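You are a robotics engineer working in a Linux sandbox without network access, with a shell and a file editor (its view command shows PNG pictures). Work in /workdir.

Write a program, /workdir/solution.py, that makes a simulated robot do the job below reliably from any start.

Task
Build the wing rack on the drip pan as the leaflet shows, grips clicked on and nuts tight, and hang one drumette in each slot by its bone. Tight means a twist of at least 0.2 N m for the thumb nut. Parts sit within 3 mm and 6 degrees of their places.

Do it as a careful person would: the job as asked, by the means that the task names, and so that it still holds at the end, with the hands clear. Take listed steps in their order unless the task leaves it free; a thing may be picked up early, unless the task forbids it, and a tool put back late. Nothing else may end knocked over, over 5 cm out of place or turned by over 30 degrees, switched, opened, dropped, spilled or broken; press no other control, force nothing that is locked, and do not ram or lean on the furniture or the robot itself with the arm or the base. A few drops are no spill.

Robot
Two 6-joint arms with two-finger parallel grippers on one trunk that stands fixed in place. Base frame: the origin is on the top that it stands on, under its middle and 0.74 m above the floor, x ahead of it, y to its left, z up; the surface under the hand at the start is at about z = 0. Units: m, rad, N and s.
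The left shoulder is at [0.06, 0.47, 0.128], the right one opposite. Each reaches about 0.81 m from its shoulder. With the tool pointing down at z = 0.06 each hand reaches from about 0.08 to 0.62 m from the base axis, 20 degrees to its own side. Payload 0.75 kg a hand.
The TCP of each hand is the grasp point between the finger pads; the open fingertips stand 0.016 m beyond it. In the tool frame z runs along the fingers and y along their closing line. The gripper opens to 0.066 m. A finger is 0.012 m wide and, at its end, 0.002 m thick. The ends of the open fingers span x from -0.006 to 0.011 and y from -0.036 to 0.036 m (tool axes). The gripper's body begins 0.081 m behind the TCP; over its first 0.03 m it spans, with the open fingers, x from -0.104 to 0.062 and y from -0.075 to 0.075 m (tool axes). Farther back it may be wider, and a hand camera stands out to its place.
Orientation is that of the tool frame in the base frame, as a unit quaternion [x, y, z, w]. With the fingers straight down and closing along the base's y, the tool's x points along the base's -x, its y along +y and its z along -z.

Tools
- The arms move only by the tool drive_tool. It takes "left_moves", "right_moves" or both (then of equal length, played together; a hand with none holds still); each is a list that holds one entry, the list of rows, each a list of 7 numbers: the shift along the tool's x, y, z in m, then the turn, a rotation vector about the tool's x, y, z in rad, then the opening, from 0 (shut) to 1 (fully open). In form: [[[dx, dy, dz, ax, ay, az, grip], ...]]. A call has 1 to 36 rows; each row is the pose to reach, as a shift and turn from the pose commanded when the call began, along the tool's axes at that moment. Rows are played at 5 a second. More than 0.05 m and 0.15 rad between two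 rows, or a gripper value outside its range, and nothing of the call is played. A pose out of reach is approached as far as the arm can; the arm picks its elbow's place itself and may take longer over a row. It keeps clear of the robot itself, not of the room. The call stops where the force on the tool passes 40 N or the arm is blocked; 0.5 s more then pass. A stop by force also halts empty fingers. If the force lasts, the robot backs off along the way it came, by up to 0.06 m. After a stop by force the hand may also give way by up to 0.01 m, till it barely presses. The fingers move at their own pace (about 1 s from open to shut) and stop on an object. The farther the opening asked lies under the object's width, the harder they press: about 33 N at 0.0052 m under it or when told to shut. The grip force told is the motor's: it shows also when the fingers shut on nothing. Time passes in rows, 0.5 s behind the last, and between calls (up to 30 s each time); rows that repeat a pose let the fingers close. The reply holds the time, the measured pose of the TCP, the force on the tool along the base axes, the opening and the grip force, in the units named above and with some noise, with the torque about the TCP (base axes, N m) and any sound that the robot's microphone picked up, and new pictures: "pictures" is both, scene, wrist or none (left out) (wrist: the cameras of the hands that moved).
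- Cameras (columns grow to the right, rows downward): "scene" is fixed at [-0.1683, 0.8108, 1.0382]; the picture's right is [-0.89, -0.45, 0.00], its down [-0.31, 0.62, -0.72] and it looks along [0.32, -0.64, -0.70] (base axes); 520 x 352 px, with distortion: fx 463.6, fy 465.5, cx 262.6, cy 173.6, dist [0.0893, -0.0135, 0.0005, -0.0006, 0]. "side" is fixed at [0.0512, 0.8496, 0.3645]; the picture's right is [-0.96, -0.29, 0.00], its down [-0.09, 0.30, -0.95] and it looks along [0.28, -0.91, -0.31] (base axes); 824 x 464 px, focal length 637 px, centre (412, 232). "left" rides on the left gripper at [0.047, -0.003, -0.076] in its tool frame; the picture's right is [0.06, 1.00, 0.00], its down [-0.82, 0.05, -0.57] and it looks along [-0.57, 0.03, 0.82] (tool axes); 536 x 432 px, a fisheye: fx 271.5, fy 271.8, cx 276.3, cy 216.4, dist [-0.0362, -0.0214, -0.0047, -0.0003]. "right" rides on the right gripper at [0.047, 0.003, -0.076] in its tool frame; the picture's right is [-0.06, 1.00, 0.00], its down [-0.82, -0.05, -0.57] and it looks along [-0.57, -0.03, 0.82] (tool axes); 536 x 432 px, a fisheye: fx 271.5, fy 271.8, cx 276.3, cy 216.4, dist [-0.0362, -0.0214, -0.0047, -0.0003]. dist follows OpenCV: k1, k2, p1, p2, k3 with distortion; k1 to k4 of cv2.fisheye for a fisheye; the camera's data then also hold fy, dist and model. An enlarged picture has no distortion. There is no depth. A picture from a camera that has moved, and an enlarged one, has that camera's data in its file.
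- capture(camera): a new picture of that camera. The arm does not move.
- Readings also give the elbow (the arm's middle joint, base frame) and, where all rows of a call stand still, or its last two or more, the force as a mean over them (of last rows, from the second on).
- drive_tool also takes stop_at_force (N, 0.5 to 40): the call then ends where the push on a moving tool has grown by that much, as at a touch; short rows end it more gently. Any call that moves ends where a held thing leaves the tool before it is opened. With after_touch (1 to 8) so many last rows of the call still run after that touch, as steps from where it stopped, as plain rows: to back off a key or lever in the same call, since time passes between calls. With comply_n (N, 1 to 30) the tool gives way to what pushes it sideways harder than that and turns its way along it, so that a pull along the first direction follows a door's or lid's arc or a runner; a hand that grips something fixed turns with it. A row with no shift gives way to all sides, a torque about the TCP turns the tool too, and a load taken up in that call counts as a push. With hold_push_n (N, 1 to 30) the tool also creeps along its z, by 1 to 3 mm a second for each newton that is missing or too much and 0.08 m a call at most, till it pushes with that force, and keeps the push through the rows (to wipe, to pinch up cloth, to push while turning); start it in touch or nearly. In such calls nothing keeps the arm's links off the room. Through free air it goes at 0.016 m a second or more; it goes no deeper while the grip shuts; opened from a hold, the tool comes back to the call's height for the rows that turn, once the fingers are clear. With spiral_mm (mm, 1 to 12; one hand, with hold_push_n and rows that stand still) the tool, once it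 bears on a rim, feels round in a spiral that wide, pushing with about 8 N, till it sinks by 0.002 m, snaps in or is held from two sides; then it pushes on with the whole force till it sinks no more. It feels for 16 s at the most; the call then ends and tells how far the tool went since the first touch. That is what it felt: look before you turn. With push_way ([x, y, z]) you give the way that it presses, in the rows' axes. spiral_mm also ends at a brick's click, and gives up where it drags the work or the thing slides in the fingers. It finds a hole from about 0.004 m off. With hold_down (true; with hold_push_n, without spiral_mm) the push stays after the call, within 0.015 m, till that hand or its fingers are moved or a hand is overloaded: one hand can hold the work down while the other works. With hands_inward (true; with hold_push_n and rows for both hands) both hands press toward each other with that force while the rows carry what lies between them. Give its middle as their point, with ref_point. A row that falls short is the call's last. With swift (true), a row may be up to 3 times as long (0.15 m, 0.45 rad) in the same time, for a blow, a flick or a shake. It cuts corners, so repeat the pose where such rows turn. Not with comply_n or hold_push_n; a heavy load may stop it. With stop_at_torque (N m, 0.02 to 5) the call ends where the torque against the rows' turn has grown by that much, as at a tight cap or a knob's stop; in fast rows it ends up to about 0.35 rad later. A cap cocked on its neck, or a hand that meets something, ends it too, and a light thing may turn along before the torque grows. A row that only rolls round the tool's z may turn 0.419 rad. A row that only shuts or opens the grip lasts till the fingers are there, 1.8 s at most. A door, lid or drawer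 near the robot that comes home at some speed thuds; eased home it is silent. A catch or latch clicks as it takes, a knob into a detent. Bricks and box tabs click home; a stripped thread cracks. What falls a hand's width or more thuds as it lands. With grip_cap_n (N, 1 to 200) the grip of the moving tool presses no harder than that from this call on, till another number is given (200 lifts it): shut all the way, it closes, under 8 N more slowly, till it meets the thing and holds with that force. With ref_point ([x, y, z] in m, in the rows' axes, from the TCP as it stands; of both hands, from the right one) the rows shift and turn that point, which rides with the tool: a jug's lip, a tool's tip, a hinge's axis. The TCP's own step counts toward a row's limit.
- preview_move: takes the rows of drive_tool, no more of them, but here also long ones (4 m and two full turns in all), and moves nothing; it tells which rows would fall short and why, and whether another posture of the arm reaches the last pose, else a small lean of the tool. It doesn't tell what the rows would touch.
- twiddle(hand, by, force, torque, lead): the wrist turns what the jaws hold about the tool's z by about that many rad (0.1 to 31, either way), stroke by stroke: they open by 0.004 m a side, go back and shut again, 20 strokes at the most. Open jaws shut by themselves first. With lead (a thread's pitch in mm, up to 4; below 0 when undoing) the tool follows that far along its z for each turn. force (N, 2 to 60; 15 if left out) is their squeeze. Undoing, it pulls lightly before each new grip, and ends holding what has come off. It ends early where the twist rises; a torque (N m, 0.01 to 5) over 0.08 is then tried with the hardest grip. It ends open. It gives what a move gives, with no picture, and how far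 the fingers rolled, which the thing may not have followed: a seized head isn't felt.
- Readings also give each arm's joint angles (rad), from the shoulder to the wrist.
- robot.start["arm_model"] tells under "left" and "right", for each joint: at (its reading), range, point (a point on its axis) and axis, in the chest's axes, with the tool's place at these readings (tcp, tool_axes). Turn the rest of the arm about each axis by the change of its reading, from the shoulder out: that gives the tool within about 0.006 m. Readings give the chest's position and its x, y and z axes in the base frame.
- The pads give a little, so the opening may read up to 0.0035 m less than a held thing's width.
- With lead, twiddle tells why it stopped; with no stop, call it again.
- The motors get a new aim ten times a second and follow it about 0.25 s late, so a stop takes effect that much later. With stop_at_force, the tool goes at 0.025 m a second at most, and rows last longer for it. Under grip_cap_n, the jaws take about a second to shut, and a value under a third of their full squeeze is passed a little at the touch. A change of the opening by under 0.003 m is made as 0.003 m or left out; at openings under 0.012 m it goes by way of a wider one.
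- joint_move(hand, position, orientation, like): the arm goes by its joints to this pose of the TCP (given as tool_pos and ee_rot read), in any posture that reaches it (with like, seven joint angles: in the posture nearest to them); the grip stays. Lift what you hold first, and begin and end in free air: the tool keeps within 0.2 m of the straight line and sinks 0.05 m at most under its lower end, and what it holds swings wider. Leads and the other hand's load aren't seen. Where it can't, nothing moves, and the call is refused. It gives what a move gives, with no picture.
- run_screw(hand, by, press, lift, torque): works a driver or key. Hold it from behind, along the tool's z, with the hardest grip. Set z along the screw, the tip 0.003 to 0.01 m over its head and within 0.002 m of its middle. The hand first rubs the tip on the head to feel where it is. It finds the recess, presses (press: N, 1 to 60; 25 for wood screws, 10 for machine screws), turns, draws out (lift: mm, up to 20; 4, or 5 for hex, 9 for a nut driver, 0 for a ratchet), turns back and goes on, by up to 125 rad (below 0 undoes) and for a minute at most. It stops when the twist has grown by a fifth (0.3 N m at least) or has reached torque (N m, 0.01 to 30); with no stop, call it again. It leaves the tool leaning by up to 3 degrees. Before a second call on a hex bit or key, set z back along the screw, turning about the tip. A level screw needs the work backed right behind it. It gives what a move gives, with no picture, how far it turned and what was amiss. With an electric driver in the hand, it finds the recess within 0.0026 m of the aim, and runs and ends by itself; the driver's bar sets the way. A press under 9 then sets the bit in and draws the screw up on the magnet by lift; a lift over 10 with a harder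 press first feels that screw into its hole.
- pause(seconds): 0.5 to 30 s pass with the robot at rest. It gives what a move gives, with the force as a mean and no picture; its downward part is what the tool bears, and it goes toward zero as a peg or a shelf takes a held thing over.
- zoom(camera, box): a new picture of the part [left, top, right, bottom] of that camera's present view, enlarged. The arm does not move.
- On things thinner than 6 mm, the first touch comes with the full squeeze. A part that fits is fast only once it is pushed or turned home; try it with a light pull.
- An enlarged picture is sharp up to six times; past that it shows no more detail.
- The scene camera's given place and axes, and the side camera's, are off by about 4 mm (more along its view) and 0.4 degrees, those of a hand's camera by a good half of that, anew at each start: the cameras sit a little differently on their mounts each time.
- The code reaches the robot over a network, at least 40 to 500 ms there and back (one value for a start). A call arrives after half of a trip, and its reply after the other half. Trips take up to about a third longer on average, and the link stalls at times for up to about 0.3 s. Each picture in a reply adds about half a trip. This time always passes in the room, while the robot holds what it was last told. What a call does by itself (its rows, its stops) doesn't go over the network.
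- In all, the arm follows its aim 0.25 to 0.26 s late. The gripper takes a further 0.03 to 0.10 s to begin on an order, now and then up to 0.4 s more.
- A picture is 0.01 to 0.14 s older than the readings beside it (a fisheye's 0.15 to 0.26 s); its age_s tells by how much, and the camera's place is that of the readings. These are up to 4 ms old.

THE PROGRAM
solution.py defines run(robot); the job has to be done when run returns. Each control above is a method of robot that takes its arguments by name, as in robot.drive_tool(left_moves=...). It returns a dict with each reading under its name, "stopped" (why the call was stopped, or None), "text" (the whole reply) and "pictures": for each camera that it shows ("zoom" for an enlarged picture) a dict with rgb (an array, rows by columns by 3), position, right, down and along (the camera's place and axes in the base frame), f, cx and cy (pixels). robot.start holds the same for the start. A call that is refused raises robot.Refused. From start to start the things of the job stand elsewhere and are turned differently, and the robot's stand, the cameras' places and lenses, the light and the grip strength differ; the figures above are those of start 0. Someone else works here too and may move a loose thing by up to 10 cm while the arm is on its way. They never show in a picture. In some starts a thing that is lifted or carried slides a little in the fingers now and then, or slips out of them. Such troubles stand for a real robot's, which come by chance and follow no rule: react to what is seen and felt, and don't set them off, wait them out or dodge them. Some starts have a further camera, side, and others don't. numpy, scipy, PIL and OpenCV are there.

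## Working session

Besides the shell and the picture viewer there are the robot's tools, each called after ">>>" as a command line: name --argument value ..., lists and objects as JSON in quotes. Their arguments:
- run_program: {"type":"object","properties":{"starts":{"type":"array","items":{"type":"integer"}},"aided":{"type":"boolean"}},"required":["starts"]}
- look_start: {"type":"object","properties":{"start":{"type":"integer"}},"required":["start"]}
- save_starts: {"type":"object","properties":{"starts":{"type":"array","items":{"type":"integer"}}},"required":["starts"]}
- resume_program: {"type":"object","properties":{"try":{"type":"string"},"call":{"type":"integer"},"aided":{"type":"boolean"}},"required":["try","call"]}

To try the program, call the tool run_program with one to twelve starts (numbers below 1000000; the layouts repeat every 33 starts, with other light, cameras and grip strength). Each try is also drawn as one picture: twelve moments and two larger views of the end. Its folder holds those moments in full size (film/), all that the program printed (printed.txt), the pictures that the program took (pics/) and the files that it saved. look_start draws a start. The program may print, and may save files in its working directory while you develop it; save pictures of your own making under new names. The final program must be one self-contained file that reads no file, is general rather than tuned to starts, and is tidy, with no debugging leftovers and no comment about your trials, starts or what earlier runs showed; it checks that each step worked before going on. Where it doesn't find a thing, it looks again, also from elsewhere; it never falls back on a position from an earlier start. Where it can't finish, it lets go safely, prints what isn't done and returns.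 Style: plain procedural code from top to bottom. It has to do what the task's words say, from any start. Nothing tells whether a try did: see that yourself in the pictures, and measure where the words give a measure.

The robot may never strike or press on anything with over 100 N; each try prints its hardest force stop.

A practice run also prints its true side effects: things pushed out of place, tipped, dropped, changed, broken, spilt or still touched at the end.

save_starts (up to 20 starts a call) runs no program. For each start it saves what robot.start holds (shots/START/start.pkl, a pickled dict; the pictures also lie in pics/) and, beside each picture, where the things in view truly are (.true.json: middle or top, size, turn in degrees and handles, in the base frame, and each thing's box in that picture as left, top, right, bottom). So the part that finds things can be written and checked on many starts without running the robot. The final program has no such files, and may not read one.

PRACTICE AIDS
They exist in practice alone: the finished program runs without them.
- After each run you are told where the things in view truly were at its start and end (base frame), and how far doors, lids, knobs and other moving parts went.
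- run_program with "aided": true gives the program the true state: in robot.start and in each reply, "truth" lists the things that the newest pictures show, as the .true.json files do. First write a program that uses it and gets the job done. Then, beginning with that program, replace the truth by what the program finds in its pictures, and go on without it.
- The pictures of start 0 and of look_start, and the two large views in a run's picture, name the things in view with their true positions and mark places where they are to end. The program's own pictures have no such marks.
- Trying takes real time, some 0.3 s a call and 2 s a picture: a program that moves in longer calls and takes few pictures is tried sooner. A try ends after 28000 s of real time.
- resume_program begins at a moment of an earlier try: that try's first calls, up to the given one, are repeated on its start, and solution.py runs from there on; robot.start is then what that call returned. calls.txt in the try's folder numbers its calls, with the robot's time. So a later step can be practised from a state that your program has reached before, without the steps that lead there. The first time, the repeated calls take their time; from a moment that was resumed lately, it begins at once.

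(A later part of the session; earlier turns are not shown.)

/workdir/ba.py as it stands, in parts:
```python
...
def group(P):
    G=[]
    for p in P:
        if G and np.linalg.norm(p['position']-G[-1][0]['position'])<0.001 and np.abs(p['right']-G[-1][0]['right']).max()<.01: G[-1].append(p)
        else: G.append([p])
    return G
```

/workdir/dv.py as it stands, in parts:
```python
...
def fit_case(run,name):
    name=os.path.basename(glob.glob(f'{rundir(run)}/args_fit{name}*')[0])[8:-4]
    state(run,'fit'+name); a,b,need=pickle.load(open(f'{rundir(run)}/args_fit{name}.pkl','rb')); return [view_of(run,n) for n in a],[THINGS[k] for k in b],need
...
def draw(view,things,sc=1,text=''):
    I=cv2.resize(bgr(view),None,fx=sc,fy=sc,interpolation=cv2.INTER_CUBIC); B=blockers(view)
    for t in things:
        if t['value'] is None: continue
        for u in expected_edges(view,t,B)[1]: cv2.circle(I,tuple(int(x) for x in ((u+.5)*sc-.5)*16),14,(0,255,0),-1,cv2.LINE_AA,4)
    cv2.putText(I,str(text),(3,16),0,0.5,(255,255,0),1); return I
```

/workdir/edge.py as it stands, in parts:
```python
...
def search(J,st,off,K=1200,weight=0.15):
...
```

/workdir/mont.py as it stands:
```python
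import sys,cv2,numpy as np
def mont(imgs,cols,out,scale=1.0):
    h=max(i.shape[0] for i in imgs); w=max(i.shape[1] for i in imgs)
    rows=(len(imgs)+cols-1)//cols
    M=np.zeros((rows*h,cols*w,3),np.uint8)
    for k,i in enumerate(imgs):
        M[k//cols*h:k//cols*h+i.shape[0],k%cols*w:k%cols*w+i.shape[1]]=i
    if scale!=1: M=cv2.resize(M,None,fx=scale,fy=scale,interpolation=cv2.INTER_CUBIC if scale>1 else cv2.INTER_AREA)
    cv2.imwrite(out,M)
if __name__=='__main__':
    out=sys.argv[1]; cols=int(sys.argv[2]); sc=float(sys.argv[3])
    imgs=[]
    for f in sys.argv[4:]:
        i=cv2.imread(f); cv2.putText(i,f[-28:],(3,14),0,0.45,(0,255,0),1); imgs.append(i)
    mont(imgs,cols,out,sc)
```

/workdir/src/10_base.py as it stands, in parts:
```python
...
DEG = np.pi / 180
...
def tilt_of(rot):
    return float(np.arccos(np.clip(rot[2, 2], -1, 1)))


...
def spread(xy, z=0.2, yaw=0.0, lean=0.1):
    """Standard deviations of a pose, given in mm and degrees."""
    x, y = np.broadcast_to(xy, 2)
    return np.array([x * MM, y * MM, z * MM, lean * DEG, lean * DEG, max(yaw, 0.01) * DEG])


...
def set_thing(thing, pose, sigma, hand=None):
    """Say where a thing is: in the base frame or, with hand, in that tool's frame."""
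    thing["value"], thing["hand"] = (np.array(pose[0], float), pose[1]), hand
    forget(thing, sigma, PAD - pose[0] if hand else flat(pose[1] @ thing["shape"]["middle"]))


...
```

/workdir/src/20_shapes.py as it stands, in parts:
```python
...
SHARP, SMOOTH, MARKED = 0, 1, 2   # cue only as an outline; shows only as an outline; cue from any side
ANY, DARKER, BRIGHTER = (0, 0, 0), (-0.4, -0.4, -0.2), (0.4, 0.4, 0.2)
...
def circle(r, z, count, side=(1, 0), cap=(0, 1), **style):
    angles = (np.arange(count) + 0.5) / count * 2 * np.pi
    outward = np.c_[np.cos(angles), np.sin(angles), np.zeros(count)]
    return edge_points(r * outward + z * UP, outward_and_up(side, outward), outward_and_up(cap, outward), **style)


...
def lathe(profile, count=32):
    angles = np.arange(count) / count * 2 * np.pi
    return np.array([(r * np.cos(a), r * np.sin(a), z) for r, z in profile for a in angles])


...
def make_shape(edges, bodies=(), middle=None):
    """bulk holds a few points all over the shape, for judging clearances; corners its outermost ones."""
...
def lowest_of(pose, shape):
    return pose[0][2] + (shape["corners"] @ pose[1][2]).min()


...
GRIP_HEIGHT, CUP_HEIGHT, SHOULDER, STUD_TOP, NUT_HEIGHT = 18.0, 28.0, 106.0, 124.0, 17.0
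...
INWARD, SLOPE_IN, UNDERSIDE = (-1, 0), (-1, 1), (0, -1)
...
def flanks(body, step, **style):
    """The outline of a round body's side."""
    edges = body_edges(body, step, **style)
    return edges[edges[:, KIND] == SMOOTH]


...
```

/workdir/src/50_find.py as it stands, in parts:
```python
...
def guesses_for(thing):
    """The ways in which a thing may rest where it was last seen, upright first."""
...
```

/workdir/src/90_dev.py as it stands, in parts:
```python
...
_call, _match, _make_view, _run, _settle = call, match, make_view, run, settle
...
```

View /workdir/v/b.png

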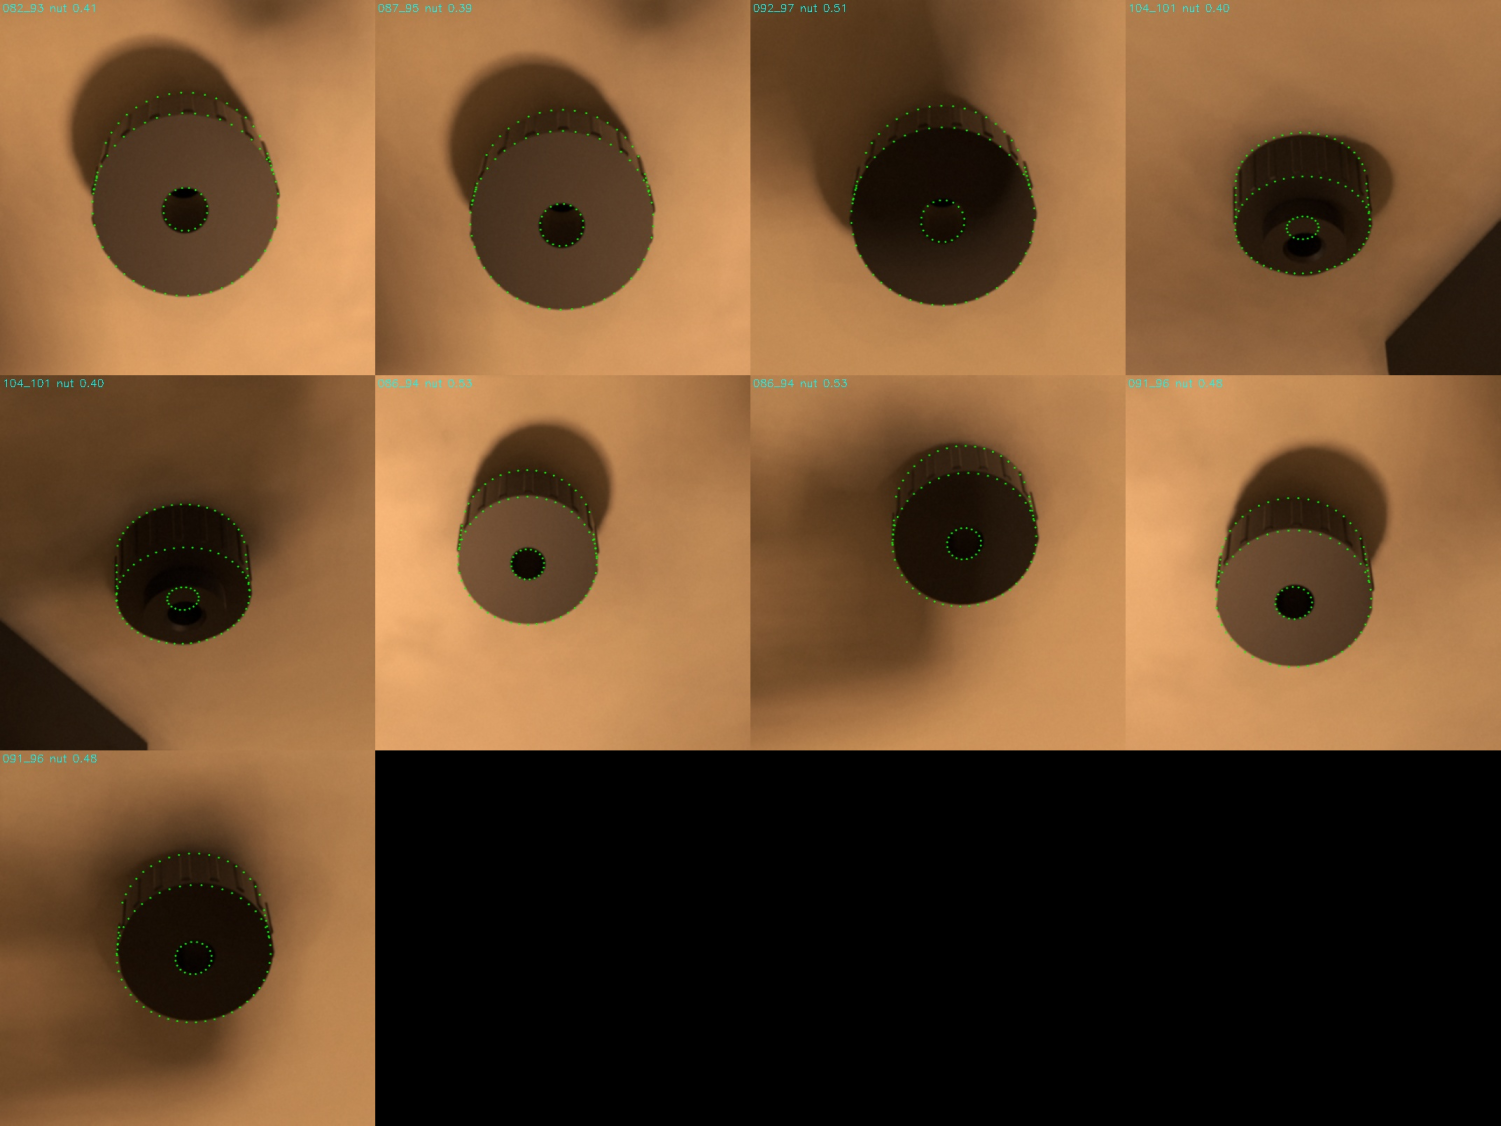

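View /workdir/v/a.png

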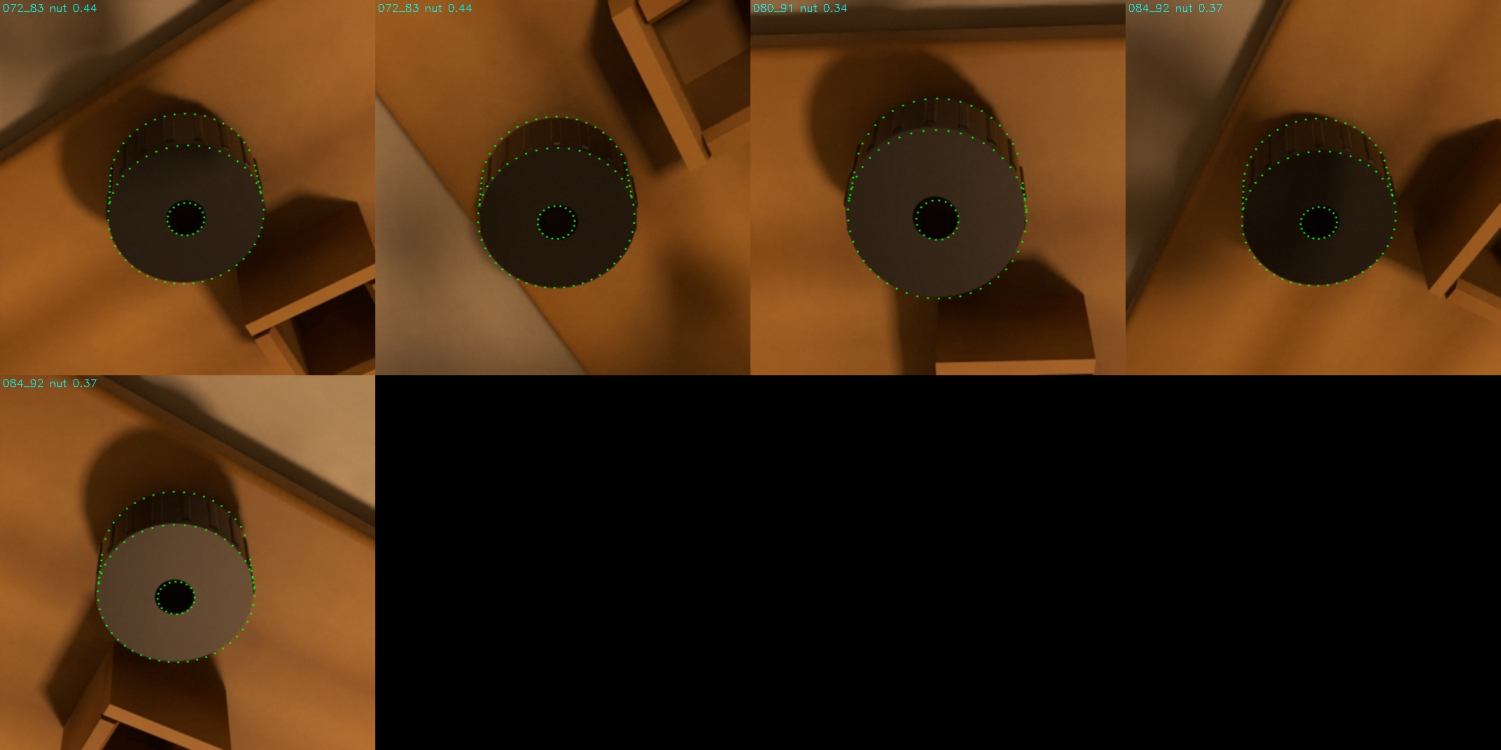

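```bash
cd /workdir && df -h . | tail -1; for r in runs/03[789]* runs/04*; do n=$(grep -c " fit .* nut " $r/log.txt 2>/dev/null); v=$(ls $r/view_*.pkl 2>/dev/null | wc -l); echo -n "$(basename $r):$n/$v "; done; echo; grep -h "inspected nut" runs/03[789]*/log.txt runs/04*/log.txt | awk '{print $5}' | sort | uniq -c; grep -H "DROP nut" runs/*/log.txt | cut -c1-150
```

```text
/dev/vda        252G   26G   57G  31% /
037_start133:12/192 037_start134:15/198 037_start135:14/196 037_start136:14/198 037_start137:14/199 037_start139:14/196 037_start148:14/205 037_start149:14/198 037_start150:12/207 037_start156:16/202 038_start171:16/200 038_start173:12/194 038_start174:0/160 038_start175:18/201 038_start176:2/153 038_start177:16/153 038_start178:14/196 038_start179:14/207 038_start180:16/201 038_start184:14/211 039_start174:12/325 039_start185:12/505 039_start186:2/152 039_start187:13/448 039_start188:2/66 039_start190:2/140 039_start191:2/89 039_start192:12/323 039_start193:5/83 040_start0:/0 041_start194:14/196 041_start195:14/210 041_start196:16/200 041_start197:12/194 041_start219:14/198 041_start220:25/216 041_start221:14/194 041_start223:14/198 041_start224:18/207 041_start226:14/196 042_start231:11/208 042_start232:10/245 042_start233:13/234 042_start234:12/204 042_start235:12/410 042_start236:12/228 042_start237:2/98 042_start238:23/277 042_start239:37/226 043_start240:14/198 043_start241:30/254 043_start242:12/192 043_start243:14/194 043_start244:16/201 043_start245:16/210 043_start246:14/196 043_start247:16/202 043_start248:79/344 043_start249:12/211 
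    111 False
     77 True
     28 [
      1 [342.9
      1 [404.8
      1 [417.2
      1 [418.1
      1 [421.2
      1 [443.6
      1 [455.5
      1 [487.8
      1 [494.4
      1 [496.3
runs/042_start238/log.txt: 377  652.7 DROP nut [494.8 -87.6  19.8] on pan [ 253.6 -132.2   20.4]
runs/042_start239/log.txt: 399  901.7 DROP nut [ 207.9 -111.7  169.6] on pan [-45.4 -64.1 169.6]
```

```bash
cd /workdir && grep -H "inspected nut True" runs/03[789]*/log.txt runs/04*/log.txt | python -c "
import sys,re
for l in sys.stdin:
    m=re.search(r'lean \[(.*?)\]',l); v=[float(x) for x in m.group(1).split()]
    if (v[0]**2+v[1]**2)**.5>5: print(re.sub(' +',' ',l.strip())[5:150])
"; grep -h "inspected nut True" runs/03[789]*/log.txt runs/04*/log.txt | awk '{print int($NF+0.5)}' | sort -n | uniq -c | tr '\n' ';'
```

```text
042_start233/log.txt: 297 576.3 inspected nut True [ 441.9 -237.1 13.5] lean [89.6 6.7 -0. ] low 0.40
043_start248/log.txt: 263 488.6 inspected nut True [ 515.7 -289.6 7.7] lean [56.1 -0. 0. ] low -0.13
043_start248/log.txt: 830 1876.8 inspected nut True [406.2 -54. 11.8] lean [ 3. -78.9 0. ] low -0.04
043_start248/log.txt: 966 2269.9 inspected nut True [ 247.6 -142.2 7.3] lean [-77. -3.6 0. ] low -4.21
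      1 -3;      2 -1;     18 0;      6 1;      5 2;      1 3;      1 6;      4 7;     16 8;     19 9;      2 10;      1 115;      1 116;
```

```bash
cd /workdir && cat > t100.py <<'EOF'
from dv import *
import re
cases=[]
for log in sorted(glob.glob('runs/03[789]*/log.txt')+glob.glob('runs/04[123]*/log.txt')):
    L=open(log).read().split('\n'); run=log.split('/')[1]
    for i,l in enumerate(L):
        if 'inspected nut' in l and ' fit ' in L[i-1]:
            w=L[i-1].split(); cases.append((run,w[3],float(w[5]),'True' in l))
pickle.dump(cases,open('nutcases.pkl','wb'))
ims=[]
for k,(run,name,sh,ok) in enumerate(cases):
    if not ok or sh<0.42:
        f=sorted(glob.glob(f'runs/{run}/fit_{name}_*.jpg'))[0]
        I=cv2.resize(cv2.imread(f),(140,140),interpolation=cv2.INTER_AREA); I=(255*(I/255.)**0.7).astype(np.uint8)
        cv2.putText(I,'%d %.2f %s'%(k,sh,'T' if ok else ''),(3,134),0,0.45,(0,255,255),1); ims.append(I)
print(len(cases),len(ims)); mont(ims,12,'v/a.png',1)
EOF
python t100.py
```

```text
226 153
```

View /workdir/v/a.png

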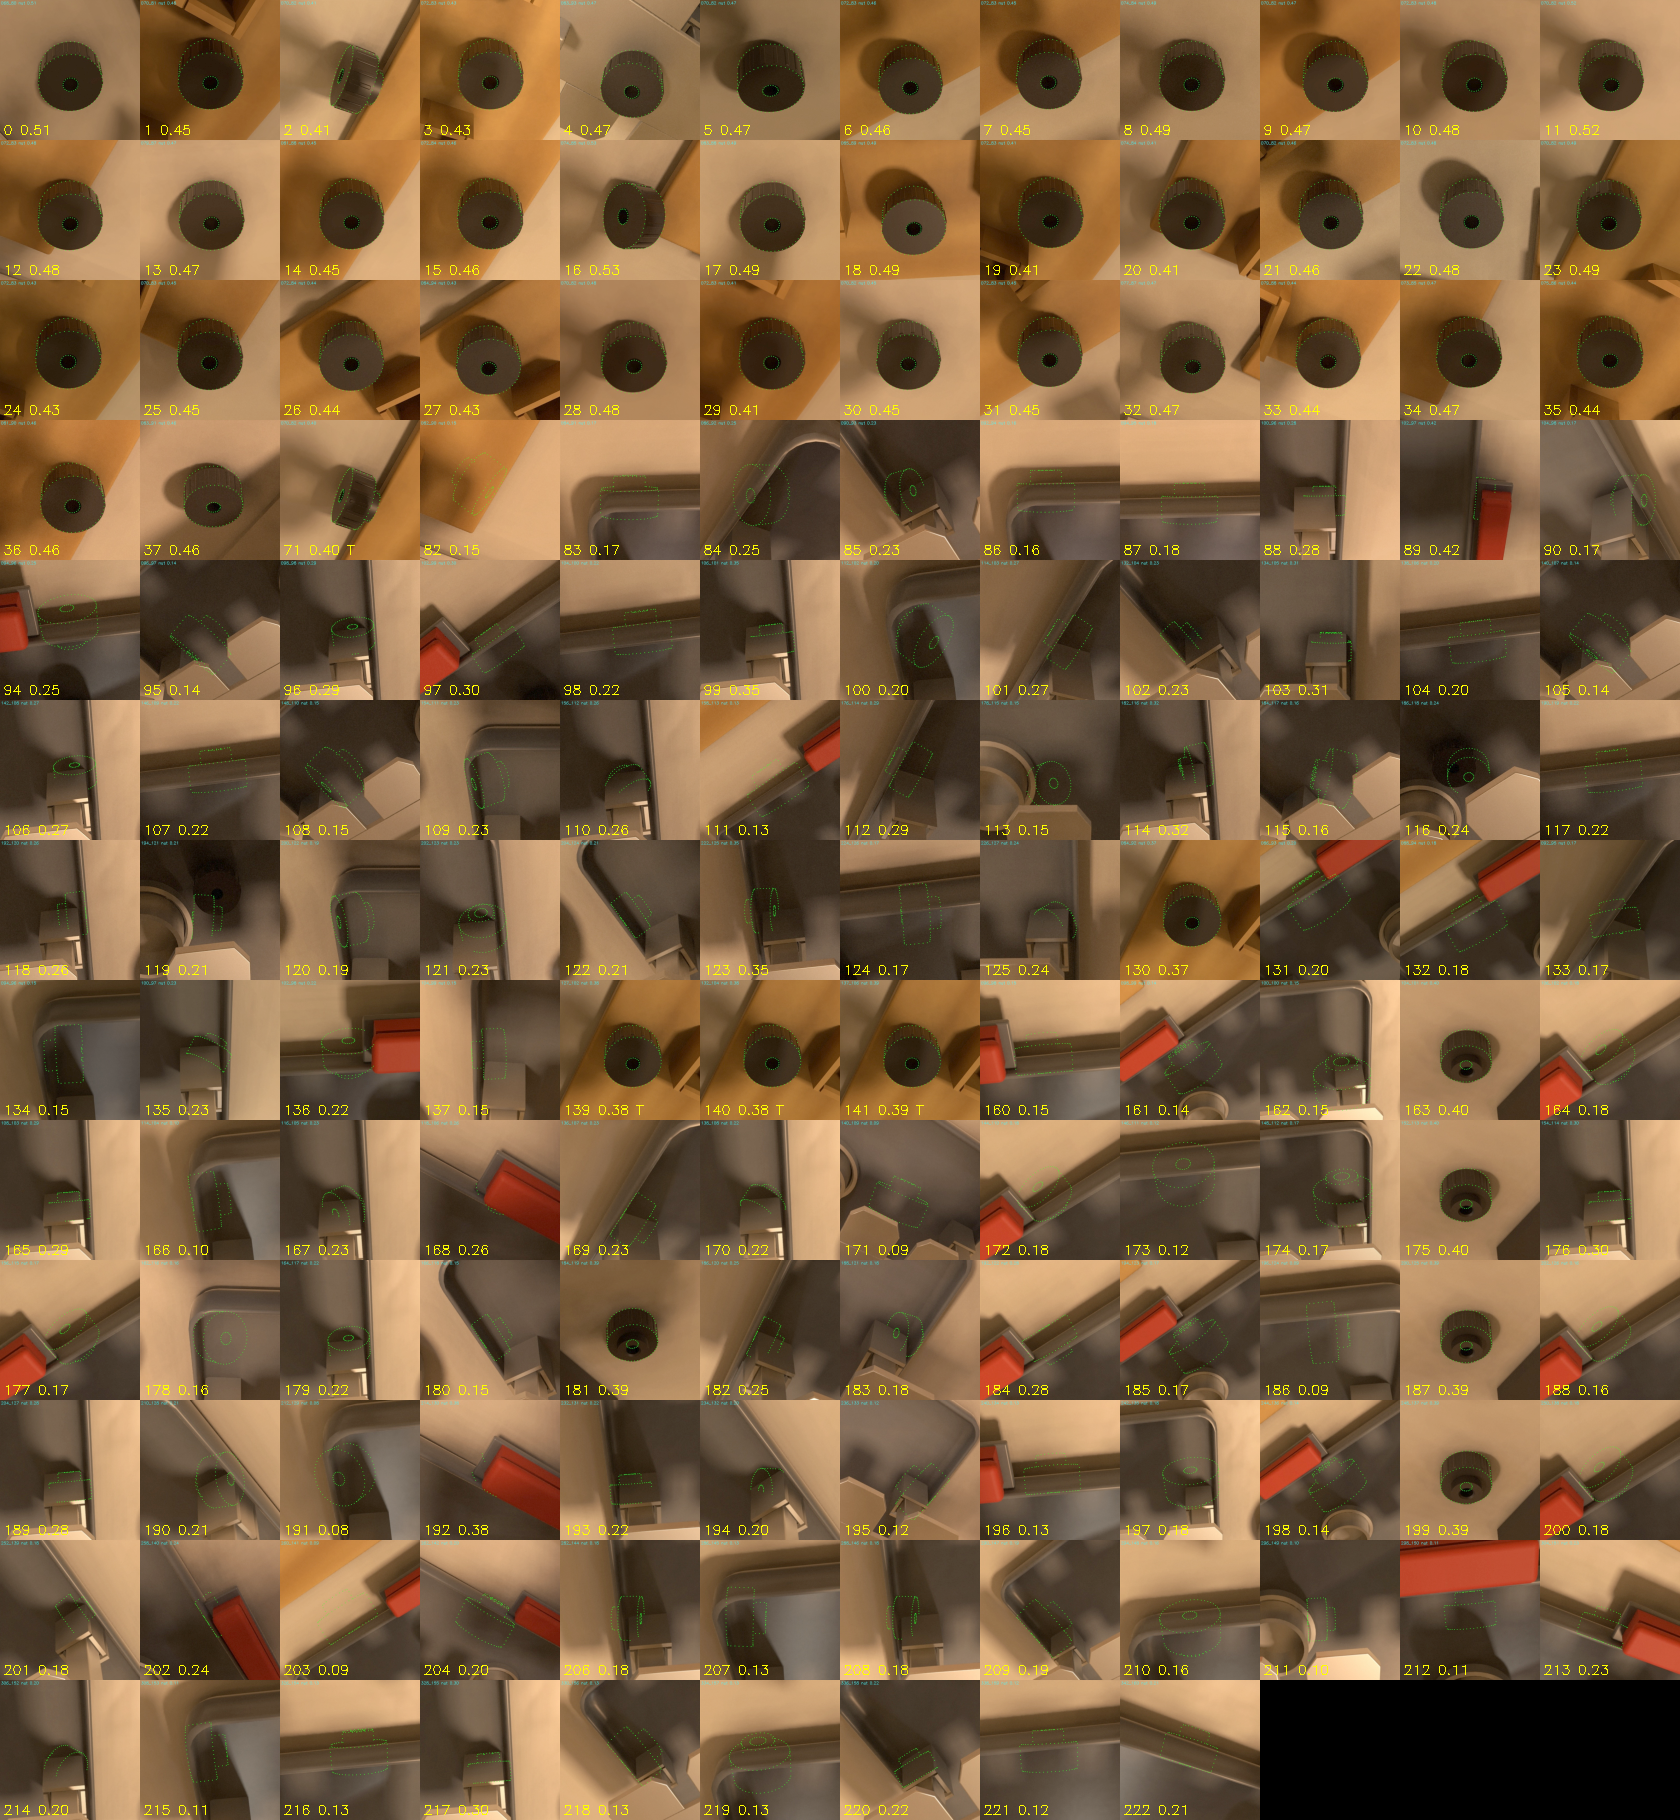

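```bash
cd /workdir && cat > t101.py <<'EOF'
import dv
from dv import *
cases=pickle.load(open('nutcases.pkl','rb'))
UPS=[163,175,181,187,199]; DARK=[116,119]
TRUE=[2,16,19,20,27,29,31,35,71,130,139,141]+[k for k,c in enumerate(cases) if c[3] and 0.42<=c[2] and k<160][::6]
PH=[k for k,c in enumerate(cases) if k>=82 and k not in UPS+DARK+[130] and (not c[3] or k>200) and c[2]>=0.26]
def shape(cue,r=13.1,hub=True):
    head, collar = lathe([(r, 5.5), (r, NUT_HEIGHT)], 24), lathe([(7, 0), (7, 5.5)], 16)
    hole = dict(cue=DARKER, kind=MARKED, fine=True)
    return make_shape([circle(r, NUT_HEIGHT, 48, cue=cue), circle(r, 5.5, 48, cap=UNDERSIDE, cue=cue),
                       flanks(head, 2, cue=cue), circle(7, 0, 24, cap=UNDERSIDE), flanks(collar, 2),
                       circle(3.1, NUT_HEIGHT, 20, INWARD, **hole), circle(3.4, 0, 20, INWARD, UNDERSIDE, **hole)],[head, collar])
def co(view,f):
    lens, scale = view["lens"], f / view["lens"]["f"]
    if scale > 0.95: return view
    image = cv2.resize(view["image"], None, fx=scale, fy=scale, interpolation=cv2.INTER_AREA)
    centre = {key: (lens[key] + 0.5) * scale - 0.5 for key in ("cx", "cy")}
    return dict(view, lens=dict(centre, f=f), image=cv2.GaussianBlur(image, (0, 0), 0.5))
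def best(k,sh,f,allg=True):
    views,(t,),need=fit_case(cases[k][0],cases[k][1]); t['shape']=sh; views=[co(v,f) for v in views]
    G=guesses_for(t); R=[]
    for g in (G if allg else G[:2]):
        set_thing(t,*g); r=dv._match(views,[t])[0]; R.append((r['share'],r['count'],tilt_of(r['pose'][1])/DEG,lowest_of(r['pose'],sh)*1000,r['pose']))
    return R,views,t
if __name__=='__main__':
    for cue,f in [(BRIGHTER,9999),(BRIGHTER,700),(BRIGHTER,500),(ANY,700)]:
        sh=shape(cue); print('==',cue,f,flush=True)
        for lab,K,allg in (('true',TRUE,0),('ph',PH,0),('ups',UPS[:2],1)):
            out=[]
            for k in K:
                R=best(k,sh,f,allg)[0]
                if lab=='ups': out.append(' '.join('%.2f/%d@%d,%.0f'%r[:4] for r in R[:4])+' |')
                else: r=max(R,key=lambda r:(r[0]-0.25)*r[1]); out.append('%d:%.2f/%d'%(k,r[0],r[1]))
            print(lab,' '.join(out),flush=True)
EOF
timeout 560 python t101.py
```

```text
== (0.4, 0.4, 0.2) 9999
true 2:0.41/233 16:0.52/207 19:0.41/200 20:0.41/199 27:0.46/198 29:0.41/200 31:0.46/199 35:0.45/199 71:0.40/234 130:0.40/199 139:0.37/200 141:0.40/198 38:0.54/199 44:0.49/200 50:0.44/203 56:0.50/199 62:0.53/198 68:0.50/201 75:0.47/199 81:0.49/198 128:0.46/200 145:0.45/200 151:0.47/199 157:0.48/201
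ph 88:0.20/93 89:0.43/53 96:0.29/121 97:0.30/151 99:0.35/107 101:0.26/177 103:0.30/84 106:0.30/105 110:0.31/102 112:0.28/170 114:0.28/129 118:0.27/149 123:0.33/159 165:0.28/112 168:0.24/45 176:0.29/121 184:0.18/180 189:0.25/92 192:0.38/33 205:0.41/134 217:0.28/106 223:0.61/48 224:0.50/200 225:0.48/198
ups 0.40/203@0,-6 0.42/203@0,-6 0.40/203@1,-6 0.35/262@179,0 | 0.40/202@0,-5 0.40/202@0,-5 0.40/203@0,-5 0.37/262@179,0 |
== (0.4, 0.4, 0.2) 700
true 2:0.44/235 16:0.59/203 19:0.55/200 20:0.54/199 27:0.56/198 29:0.57/200 31:0.58/199 35:0.58/198 71:0.46/234 130:0.50/199 139:0.48/200 141:0.47/200 38:0.64/199 44:0.62/198 50:0.57/202 56:0.60/199 62:0.64/200 68:0.60/202 75:0.58/199 81:0.58/200 128:0.58/198 145:0.56/198 151:0.58/199 157:0.63/200
ph 88:0.32/69 89:0.43/43 96:0.29/130 97:0.29/149 99:0.37/110 101:0.24/167 103:0.28/82 106:0.30/123 110:0.35/95 112:0.26/172 114:0.29/143 118:0.27/157 123:0.27/158 165:0.31/93 168:0.30/39 176:0.33/93 184:0.26/149 189:0.36/85 192:0.48/34 205:0.41/130 217:0.32/93 223:0.80/47 224:0.61/200 225:0.57/200
ups 0.50/202@0,-5 0.48/203@0,-5 0.51/202@0,-5 0.44/263@179,0 | 0.50/202@0,-5 0.49/202@0,-5 0.49/203@0,-5 0.47/262@179,0 |
== (0.4, 0.4, 0.2) 500
true 2:0.50/233 16:0.63/205 19:0.61/200 20:0.60/200 27:0.62/200 29:0.61/199 31:0.65/198 35:0.63/199 71:0.52/231 130:0.54/200 139:0.55/200 141:0.53/200 38:0.70/199 44:0.66/200 50:0.63/202 56:0.67/199 62:0.70/200 68:0.66/202 75:0.65/200 81:0.65/199 128:0.63/200 145:0.62/200 151:0.65/200 157:0.67/201
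ph 88:0.27/89 89:0.38/95 96:0.29/118 97:0.24/146 99:0.40/104 101:0.24/167 103:0.35/75 106:0.33/103 110:0.37/99 112:0.25/165 114:0.34/128 118:0.36/146 123:0.27/165 165:0.36/92 168:0.26/33 176:0.36/86 184:0.33/150 189:0.38/95 192:0.57/31 205:0.31/127 217:0.38/117 223:0.85/46 224:0.66/200 225:0.64/200
ups 0.55/202@0,-5 0.54/202@0,-5 0.57/202@0,-5 0.50/263@177,-0 | 0.54/202@0,-5 0.54/203@0,-5 0.58/202@0,-5 0.49/263@178,0 |
== (0, 0, 0) 700
true 2:0.48/236 16:0.59/204 19:0.63/200 20:0.65/199 27:0.64/200 29:0.62/199 31:0.67/199 35:0.64/199 71:0.49/235 130:0.66/199 139:0.65/199 141:0.66/198 38:0.66/199 44:0.65/200 50:0.58/202 56:0.65/199 62:0.67/199 68:0.64/202 75:0.63/199 81:0.66/200 128:0.62/199 145:0.62/200 151:0.61/199 157:0.64/201
ph 88:0.38/48 89:0.55/36 96:0.28/123 97:0.36/163 99:0.38/102 101:0.25/177 103:0.29/42 106:0.33/99 110:0.38/95 112:0.27/192 114:0.30/143 118:0.34/154 123:0.33/158 165:0.36/118 168:0.39/31 176:0.36/118 184:0.35/149 189:0.35/95 192:0.59/34 205:0.41/135 217:0.36/113 223:0.33/111 224:0.67/200 225:0.64/200
ups 0.51/202@0,-5 0.51/202@0,-5 0.51/202@0,-5 0.46/263@179,0 | 0.51/202@0,-5 0.51/202@0,-5 0.51/202@0,-5 0.45/263@179,0 |
```

```bash
cd /workdir && cat > t102.py <<'EOF'
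from t101 import *
sh=shape(BRIGHTER); ims=[]
for k in (163,181,71,16):
    R,views,t=best(k,sh,500); views=fit_case(cases[k][0],cases[k][1])[0]; t=fit_case(cases[k][0],cases[k][1])[1][0]; t['shape']=sh
    r=R[3] if k>100 else max(R,key=lambda r:(r[0]-0.25)*r[1]); t['value']=r[4]
    for v in views:
        v=dict(v,image=255*(v['image']/v['image'].max())**0.45)
        I=draw(v,[t],1,'%d %.2f'%(k,r[0])); h,w=I.shape[:2]; ims.append(cv2.resize(I[h//5:-h//5,w//5:-w//5],(400,400)))
mont(ims,4,'v/a.png',1)
EOF
python t102.py
```

```text
(no output)
```

View /workdir/v/a.png

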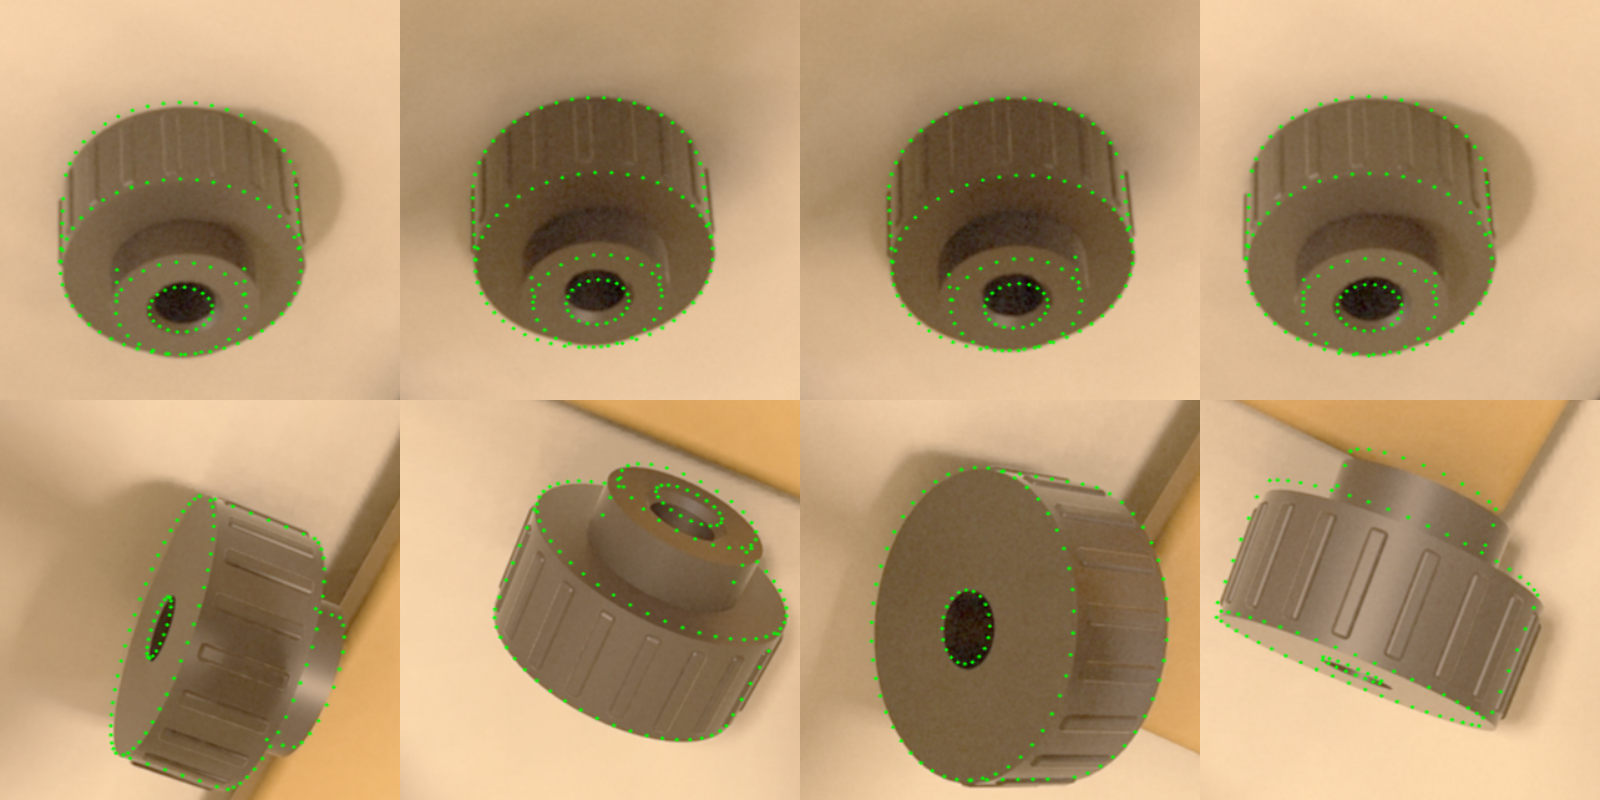

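```bash
cd /workdir && cat > t103.py <<'EOF'
from t101 import *
def shape2(r=13.1,zh=5.5,rh=7,ru=3.4,rt=3.1,H=17,cue=BRIGHTER):
    head, collar = lathe([(r, zh), (r, H)], 24), lathe([(rh, 0), (rh, zh)], 16)
    hole = dict(cue=DARKER, kind=MARKED, fine=True)
    return make_shape([circle(r, H, 48, cue=cue), circle(r, zh, 48, cap=UNDERSIDE, cue=cue),
                       flanks(head, 2, cue=cue), circle(rh, 0, 24, cap=UNDERSIDE), flanks(collar, 2),
                       circle(rt, H, 20, INWARD, **hole), circle(ru, 0, 20, INWARD, UNDERSIDE, **hole)],[head, collar])
if __name__=='__main__':
    P={}
    for k in (163,181,199,71,16,2,19,130,38,62):
        R,views,t=best(k,shape2(),500,k>160); P[k]=(R[3] if k>160 else max(R,key=lambda r:(r[0]-0.25)*r[1]))[4]
    def score(**p):
        sh=shape2(**p); out=[]
        for k,pose in P.items():
            views,(t,),_=fit_case(cases[k][0],cases[k][1]); t['shape']=sh; set_thing(t,pose,spread(1,1,1,3))
            out.append(np.mean([dv._match([co(v,900) for v in views],[t])[0]['share'] for _ in range(2)]))
        return np.array(out)
    p=dict(r=13.0,zh=5.0,rh=7.8,ru=3.1,rt=3.1,H=17)
    print('old',score(),score().mean())
    for key,vals in dict(rh=(7.5,7.8,8),zh=(4.6,5,5.4),r=(12.8,13,13.2),ru=(2.9,3.1,3.3),rt=(3,3.15,3.3),H=(16.5,17,17.5)).items():
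        S=[score(**dict(p,**{key:v})) for v in vals]
        for v,s in zip(vals,S): print(key,v,s,'%.3f'%s.mean(),flush=True)
        p[key]=vals[int(np.argmax([s.mean() for s in S]))]
    print(p)
EOF
timeout 560 python t103.py
```

```text
old [0.4  0.41 0.41 0.43 0.54 0.43 0.48 0.42 0.58 0.58] 0.46817627013979307
rh 7.5 [0.37 0.39 0.38 0.42 0.51 0.41 0.47 0.43 0.54 0.55] 0.448
rh 7.8 [0.4  0.4  0.4  0.45 0.52 0.45 0.46 0.43 0.54 0.55] 0.460
rh 8 [0.4  0.41 0.41 0.45 0.52 0.45 0.47 0.43 0.54 0.55] 0.463
zh 4.6 [0.38 0.39 0.39 0.36 0.51 0.37 0.48 0.43 0.51 0.52] 0.435
zh 5 [0.4  0.41 0.41 0.45 0.52 0.45 0.47 0.43 0.54 0.55] 0.463
zh 5.4 [0.41 0.41 0.41 0.37 0.52 0.4  0.47 0.42 0.58 0.58] 0.459
r 12.8 [0.4  0.4  0.39 0.41 0.49 0.42 0.44 0.39 0.53 0.54] 0.441
r 13 [0.4  0.41 0.41 0.45 0.52 0.45 0.46 0.43 0.54 0.55] 0.462
r 13.2 [0.41 0.41 0.42 0.45 0.52 0.46 0.47 0.42 0.53 0.54] 0.464
ru 2.9 [0.42 0.43 0.43 0.41 0.52 0.46 0.47 0.42 0.53 0.54] 0.462
ru 3.1 [0.41 0.41 0.42 0.41 0.52 0.46 0.47 0.42 0.53 0.54] 0.459
ru 3.3 [0.4  0.41 0.41 0.41 0.52 0.46 0.47 0.42 0.53 0.54] 0.457
rt 3 [0.42 0.43 0.43 0.45 0.5  0.45 0.42 0.36 0.5  0.5 ] 0.446
rt 3.15 [0.42 0.43 0.43 0.36 0.53 0.46 0.49 0.45 0.56 0.57] 0.472
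rt 3.3 [0.42 0.43 0.43 0.37 0.56 0.47 0.56 0.51 0.64 0.64] 0.504
H 16.5 [0.49 0.49 0.5  0.51 0.61 0.54 0.58 0.51 0.68 0.68] 0.559
H 17 [0.42 0.43 0.43 0.36 0.56 0.46 0.56 0.51 0.64 0.64] 0.503
H 17.5 [0.43 0.42 0.42 0.36 0.55 0.36 0.57 0.51 0.61 0.6 ] 0.484
{'r': 13.2, 'zh': 5, 'rh': 8, 'ru': 2.9, 'rt': 3.3, 'H': 16.5}
```

```bash
cd /workdir && sed -i 's/p=dict(r=13.0,zh=5.0,rh=7.8,ru=3.1,rt=3.1,H=17)/p=dict(r=13.1,zh=5.0,rh=8,ru=3.1,rt=3.3,H=16.5)/; s/for key,vals in dict(.*).items():/for key,vals in dict(rt=(3.3,3.45,3.6),H=(16,16.25,16.5),zh=(4.5,4.75,5,5.25),r=(12.9,13,13.1,13.2),rh=(7.8,8,8.2),ru=(2.8,3,3.2,3.4)).items():/' t103.py && timeout 560 python t103.py
```

```text
old [0.4  0.41 0.41 0.43 0.54 0.43 0.48 0.42 0.58 0.58] 0.46817627013979307
rt 3.3 [0.48 0.48 0.49 0.5  0.59 0.51 0.57 0.51 0.68 0.68] 0.548
rt 3.45 [0.48 0.48 0.49 0.5  0.57 0.51 0.51 0.44 0.63 0.62] 0.524
rt 3.6 [0.48 0.48 0.49 0.49 0.52 0.5  0.43 0.37 0.55 0.54] 0.484
H 16 [0.51 0.5  0.51 0.61 0.69 0.59 0.6  0.52 0.7  0.69] 0.592
H 16.25 [0.5  0.5  0.51 0.59 0.63 0.58 0.59 0.51 0.69 0.69] 0.579
H 16.5 [0.48 0.48 0.49 0.5  0.59 0.51 0.57 0.51 0.68 0.68] 0.548
zh 4.5 [0.49 0.49 0.49 0.48 0.62 0.47 0.57 0.5  0.68 0.68] 0.547
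zh 4.75 [0.52 0.51 0.52 0.56 0.67 0.55 0.59 0.51 0.69 0.69] 0.580
zh 5 [0.51 0.5  0.51 0.61 0.69 0.59 0.6  0.52 0.7  0.69] 0.593
zh 5.25 [0.47 0.46 0.47 0.52 0.64 0.52 0.61 0.54 0.7  0.69] 0.562
r 12.9 [0.42 0.4  0.42 0.57 0.65 0.57 0.57 0.49 0.68 0.67] 0.546
r 13 [0.49 0.47 0.48 0.6  0.64 0.59 0.59 0.51 0.69 0.69] 0.574
r 13.1 [0.51 0.5  0.51 0.61 0.69 0.59 0.6  0.52 0.7  0.69] 0.592
r 13.2 [0.52 0.51 0.52 0.61 0.68 0.59 0.6  0.53 0.69 0.68] 0.595
rh 7.8 [0.49 0.48 0.49 0.59 0.69 0.57 0.6  0.53 0.69 0.68] 0.581
rh 8 [0.52 0.52 0.52 0.6  0.68 0.59 0.6  0.53 0.69 0.68] 0.595
rh 8.2 [0.51 0.5  0.5  0.58 0.67 0.57 0.6  0.53 0.69 0.68] 0.584
ru 2.8 [0.54 0.53 0.54 0.61 0.68 0.59 0.6  0.53 0.69 0.68] 0.600
ru 3 [0.53 0.52 0.53 0.61 0.68 0.59 0.6  0.53 0.69 0.68] 0.597
ru 3.2 [0.52 0.51 0.52 0.6  0.68 0.59 0.6  0.53 0.69 0.68] 0.593
ru 3.4 [0.51 0.5  0.51 0.61 0.68 0.6  0.6  0.53 0.69 0.68] 0.592
{'r': 13.2, 'zh': 5, 'rh': 8, 'ru': 2.8, 'rt': 3.3, 'H': 16}
```

```bash
cd /workdir && cat > t104.py <<'EOF'
from t103 import *
sh=shape2(r=13.15,zh=5,rh=8,ru=2.9,rt=3.3,H=16)
for f in (9999,500):
    print('==',f,flush=True)
    for lab,K,allg in (('true',TRUE,0),('ph',PH,1),('ups',UPS[:3],1),('dark',DARK,1)):
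        out=[]
        for k in K:
            R=best(k,sh,f,allg)[0]
            if lab=='ups': out.append(' '.join('%.2f/%d@%d,%.0f'%r[:4] for r in R[:4])+' |')
            else: r=max(R,key=lambda r:(r[0]-0.25)*r[1]); out.append('%d:%.2f/%d'%(k,r[0],r[1]))
        print(lab,' '.join(out),flush=True)
EOF
timeout 560 python t104.py
```

```text
== 9999
true 2:0.61/227 16:0.70/208 19:0.60/198 20:0.58/200 27:0.61/200 29:0.56/200 31:0.64/200 35:0.63/199 71:0.62/229 130:0.52/200 139:0.55/200 141:0.53/199 38:0.70/200 44:0.64/200 50:0.54/206 56:0.66/199 62:0.68/198 68:0.64/204 75:0.64/198 81:0.63/199 128:0.62/200 145:0.63/198 151:0.63/200 157:0.64/205
ph 88:0.26/96 89:0.47/40 96:0.34/108 97:0.25/145 99:0.32/130 101:0.28/164 103:0.28/72 106:0.33/113 110:0.36/97 112:0.28/160 114:0.33/133 118:0.32/151 123:0.30/149 165:0.30/104 168:0.41/45 176:0.29/106 184:0.17/176 189:0.24/131 192:0.51/24 205:0.32/130 217:0.30/94 223:0.51/47 224:0.69/199 225:0.64/198
ups 0.45/206@0,-4 0.45/206@0,-4 0.46/206@0,-4 0.49/260@179,1 | 0.45/206@0,-4 0.47/209@0,-4 0.47/206@0,-4 0.53/258@179,1 | 0.45/208@0,-4 0.47/207@0,-4 0.45/208@0,-4 0.48/258@179,1 |
dark 116:0.31/202 119:0.24/178
== 500
true 2:0.63/229 16:0.69/206 19:0.68/198 20:0.64/198 27:0.67/199 29:0.65/199 31:0.69/198 35:0.67/198 71:0.67/232 130:0.58/198 139:0.57/200 141:0.57/199 38:0.74/200 44:0.72/199 50:0.64/205 56:0.71/200 62:0.75/200 68:0.68/205 75:0.70/200 81:0.69/200 128:0.68/199 145:0.67/200 151:0.71/198 157:0.71/205
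ph 88:0.38/103 89:0.36/140 96:0.41/91 97:0.31/145 99:0.37/134 101:0.26/166 103:0.45/71 106:0.37/139 110:0.40/80 112:0.25/177 114:0.36/141 118:0.35/155 123:0.29/161 165:0.37/106 168:0.38/78 176:0.35/103 184:0.37/145 189:0.37/118 192:0.56/33 205:0.34/184 217:0.37/124 223:0.86/46 224:0.71/199 225:0.70/199
ups 0.54/206@0,-4 0.56/206@0,-4 0.53/207@0,-4 0.60/258@179,1 | 0.54/206@0,-4 0.57/206@0,-4 0.56/206@0,-4 0.61/260@179,1 | 0.53/208@0,-4 0.53/206@0,-4 0.56/206@0,-4 0.60/259@179,1 |
dark 116:0.35/198 119:0.29/177
```

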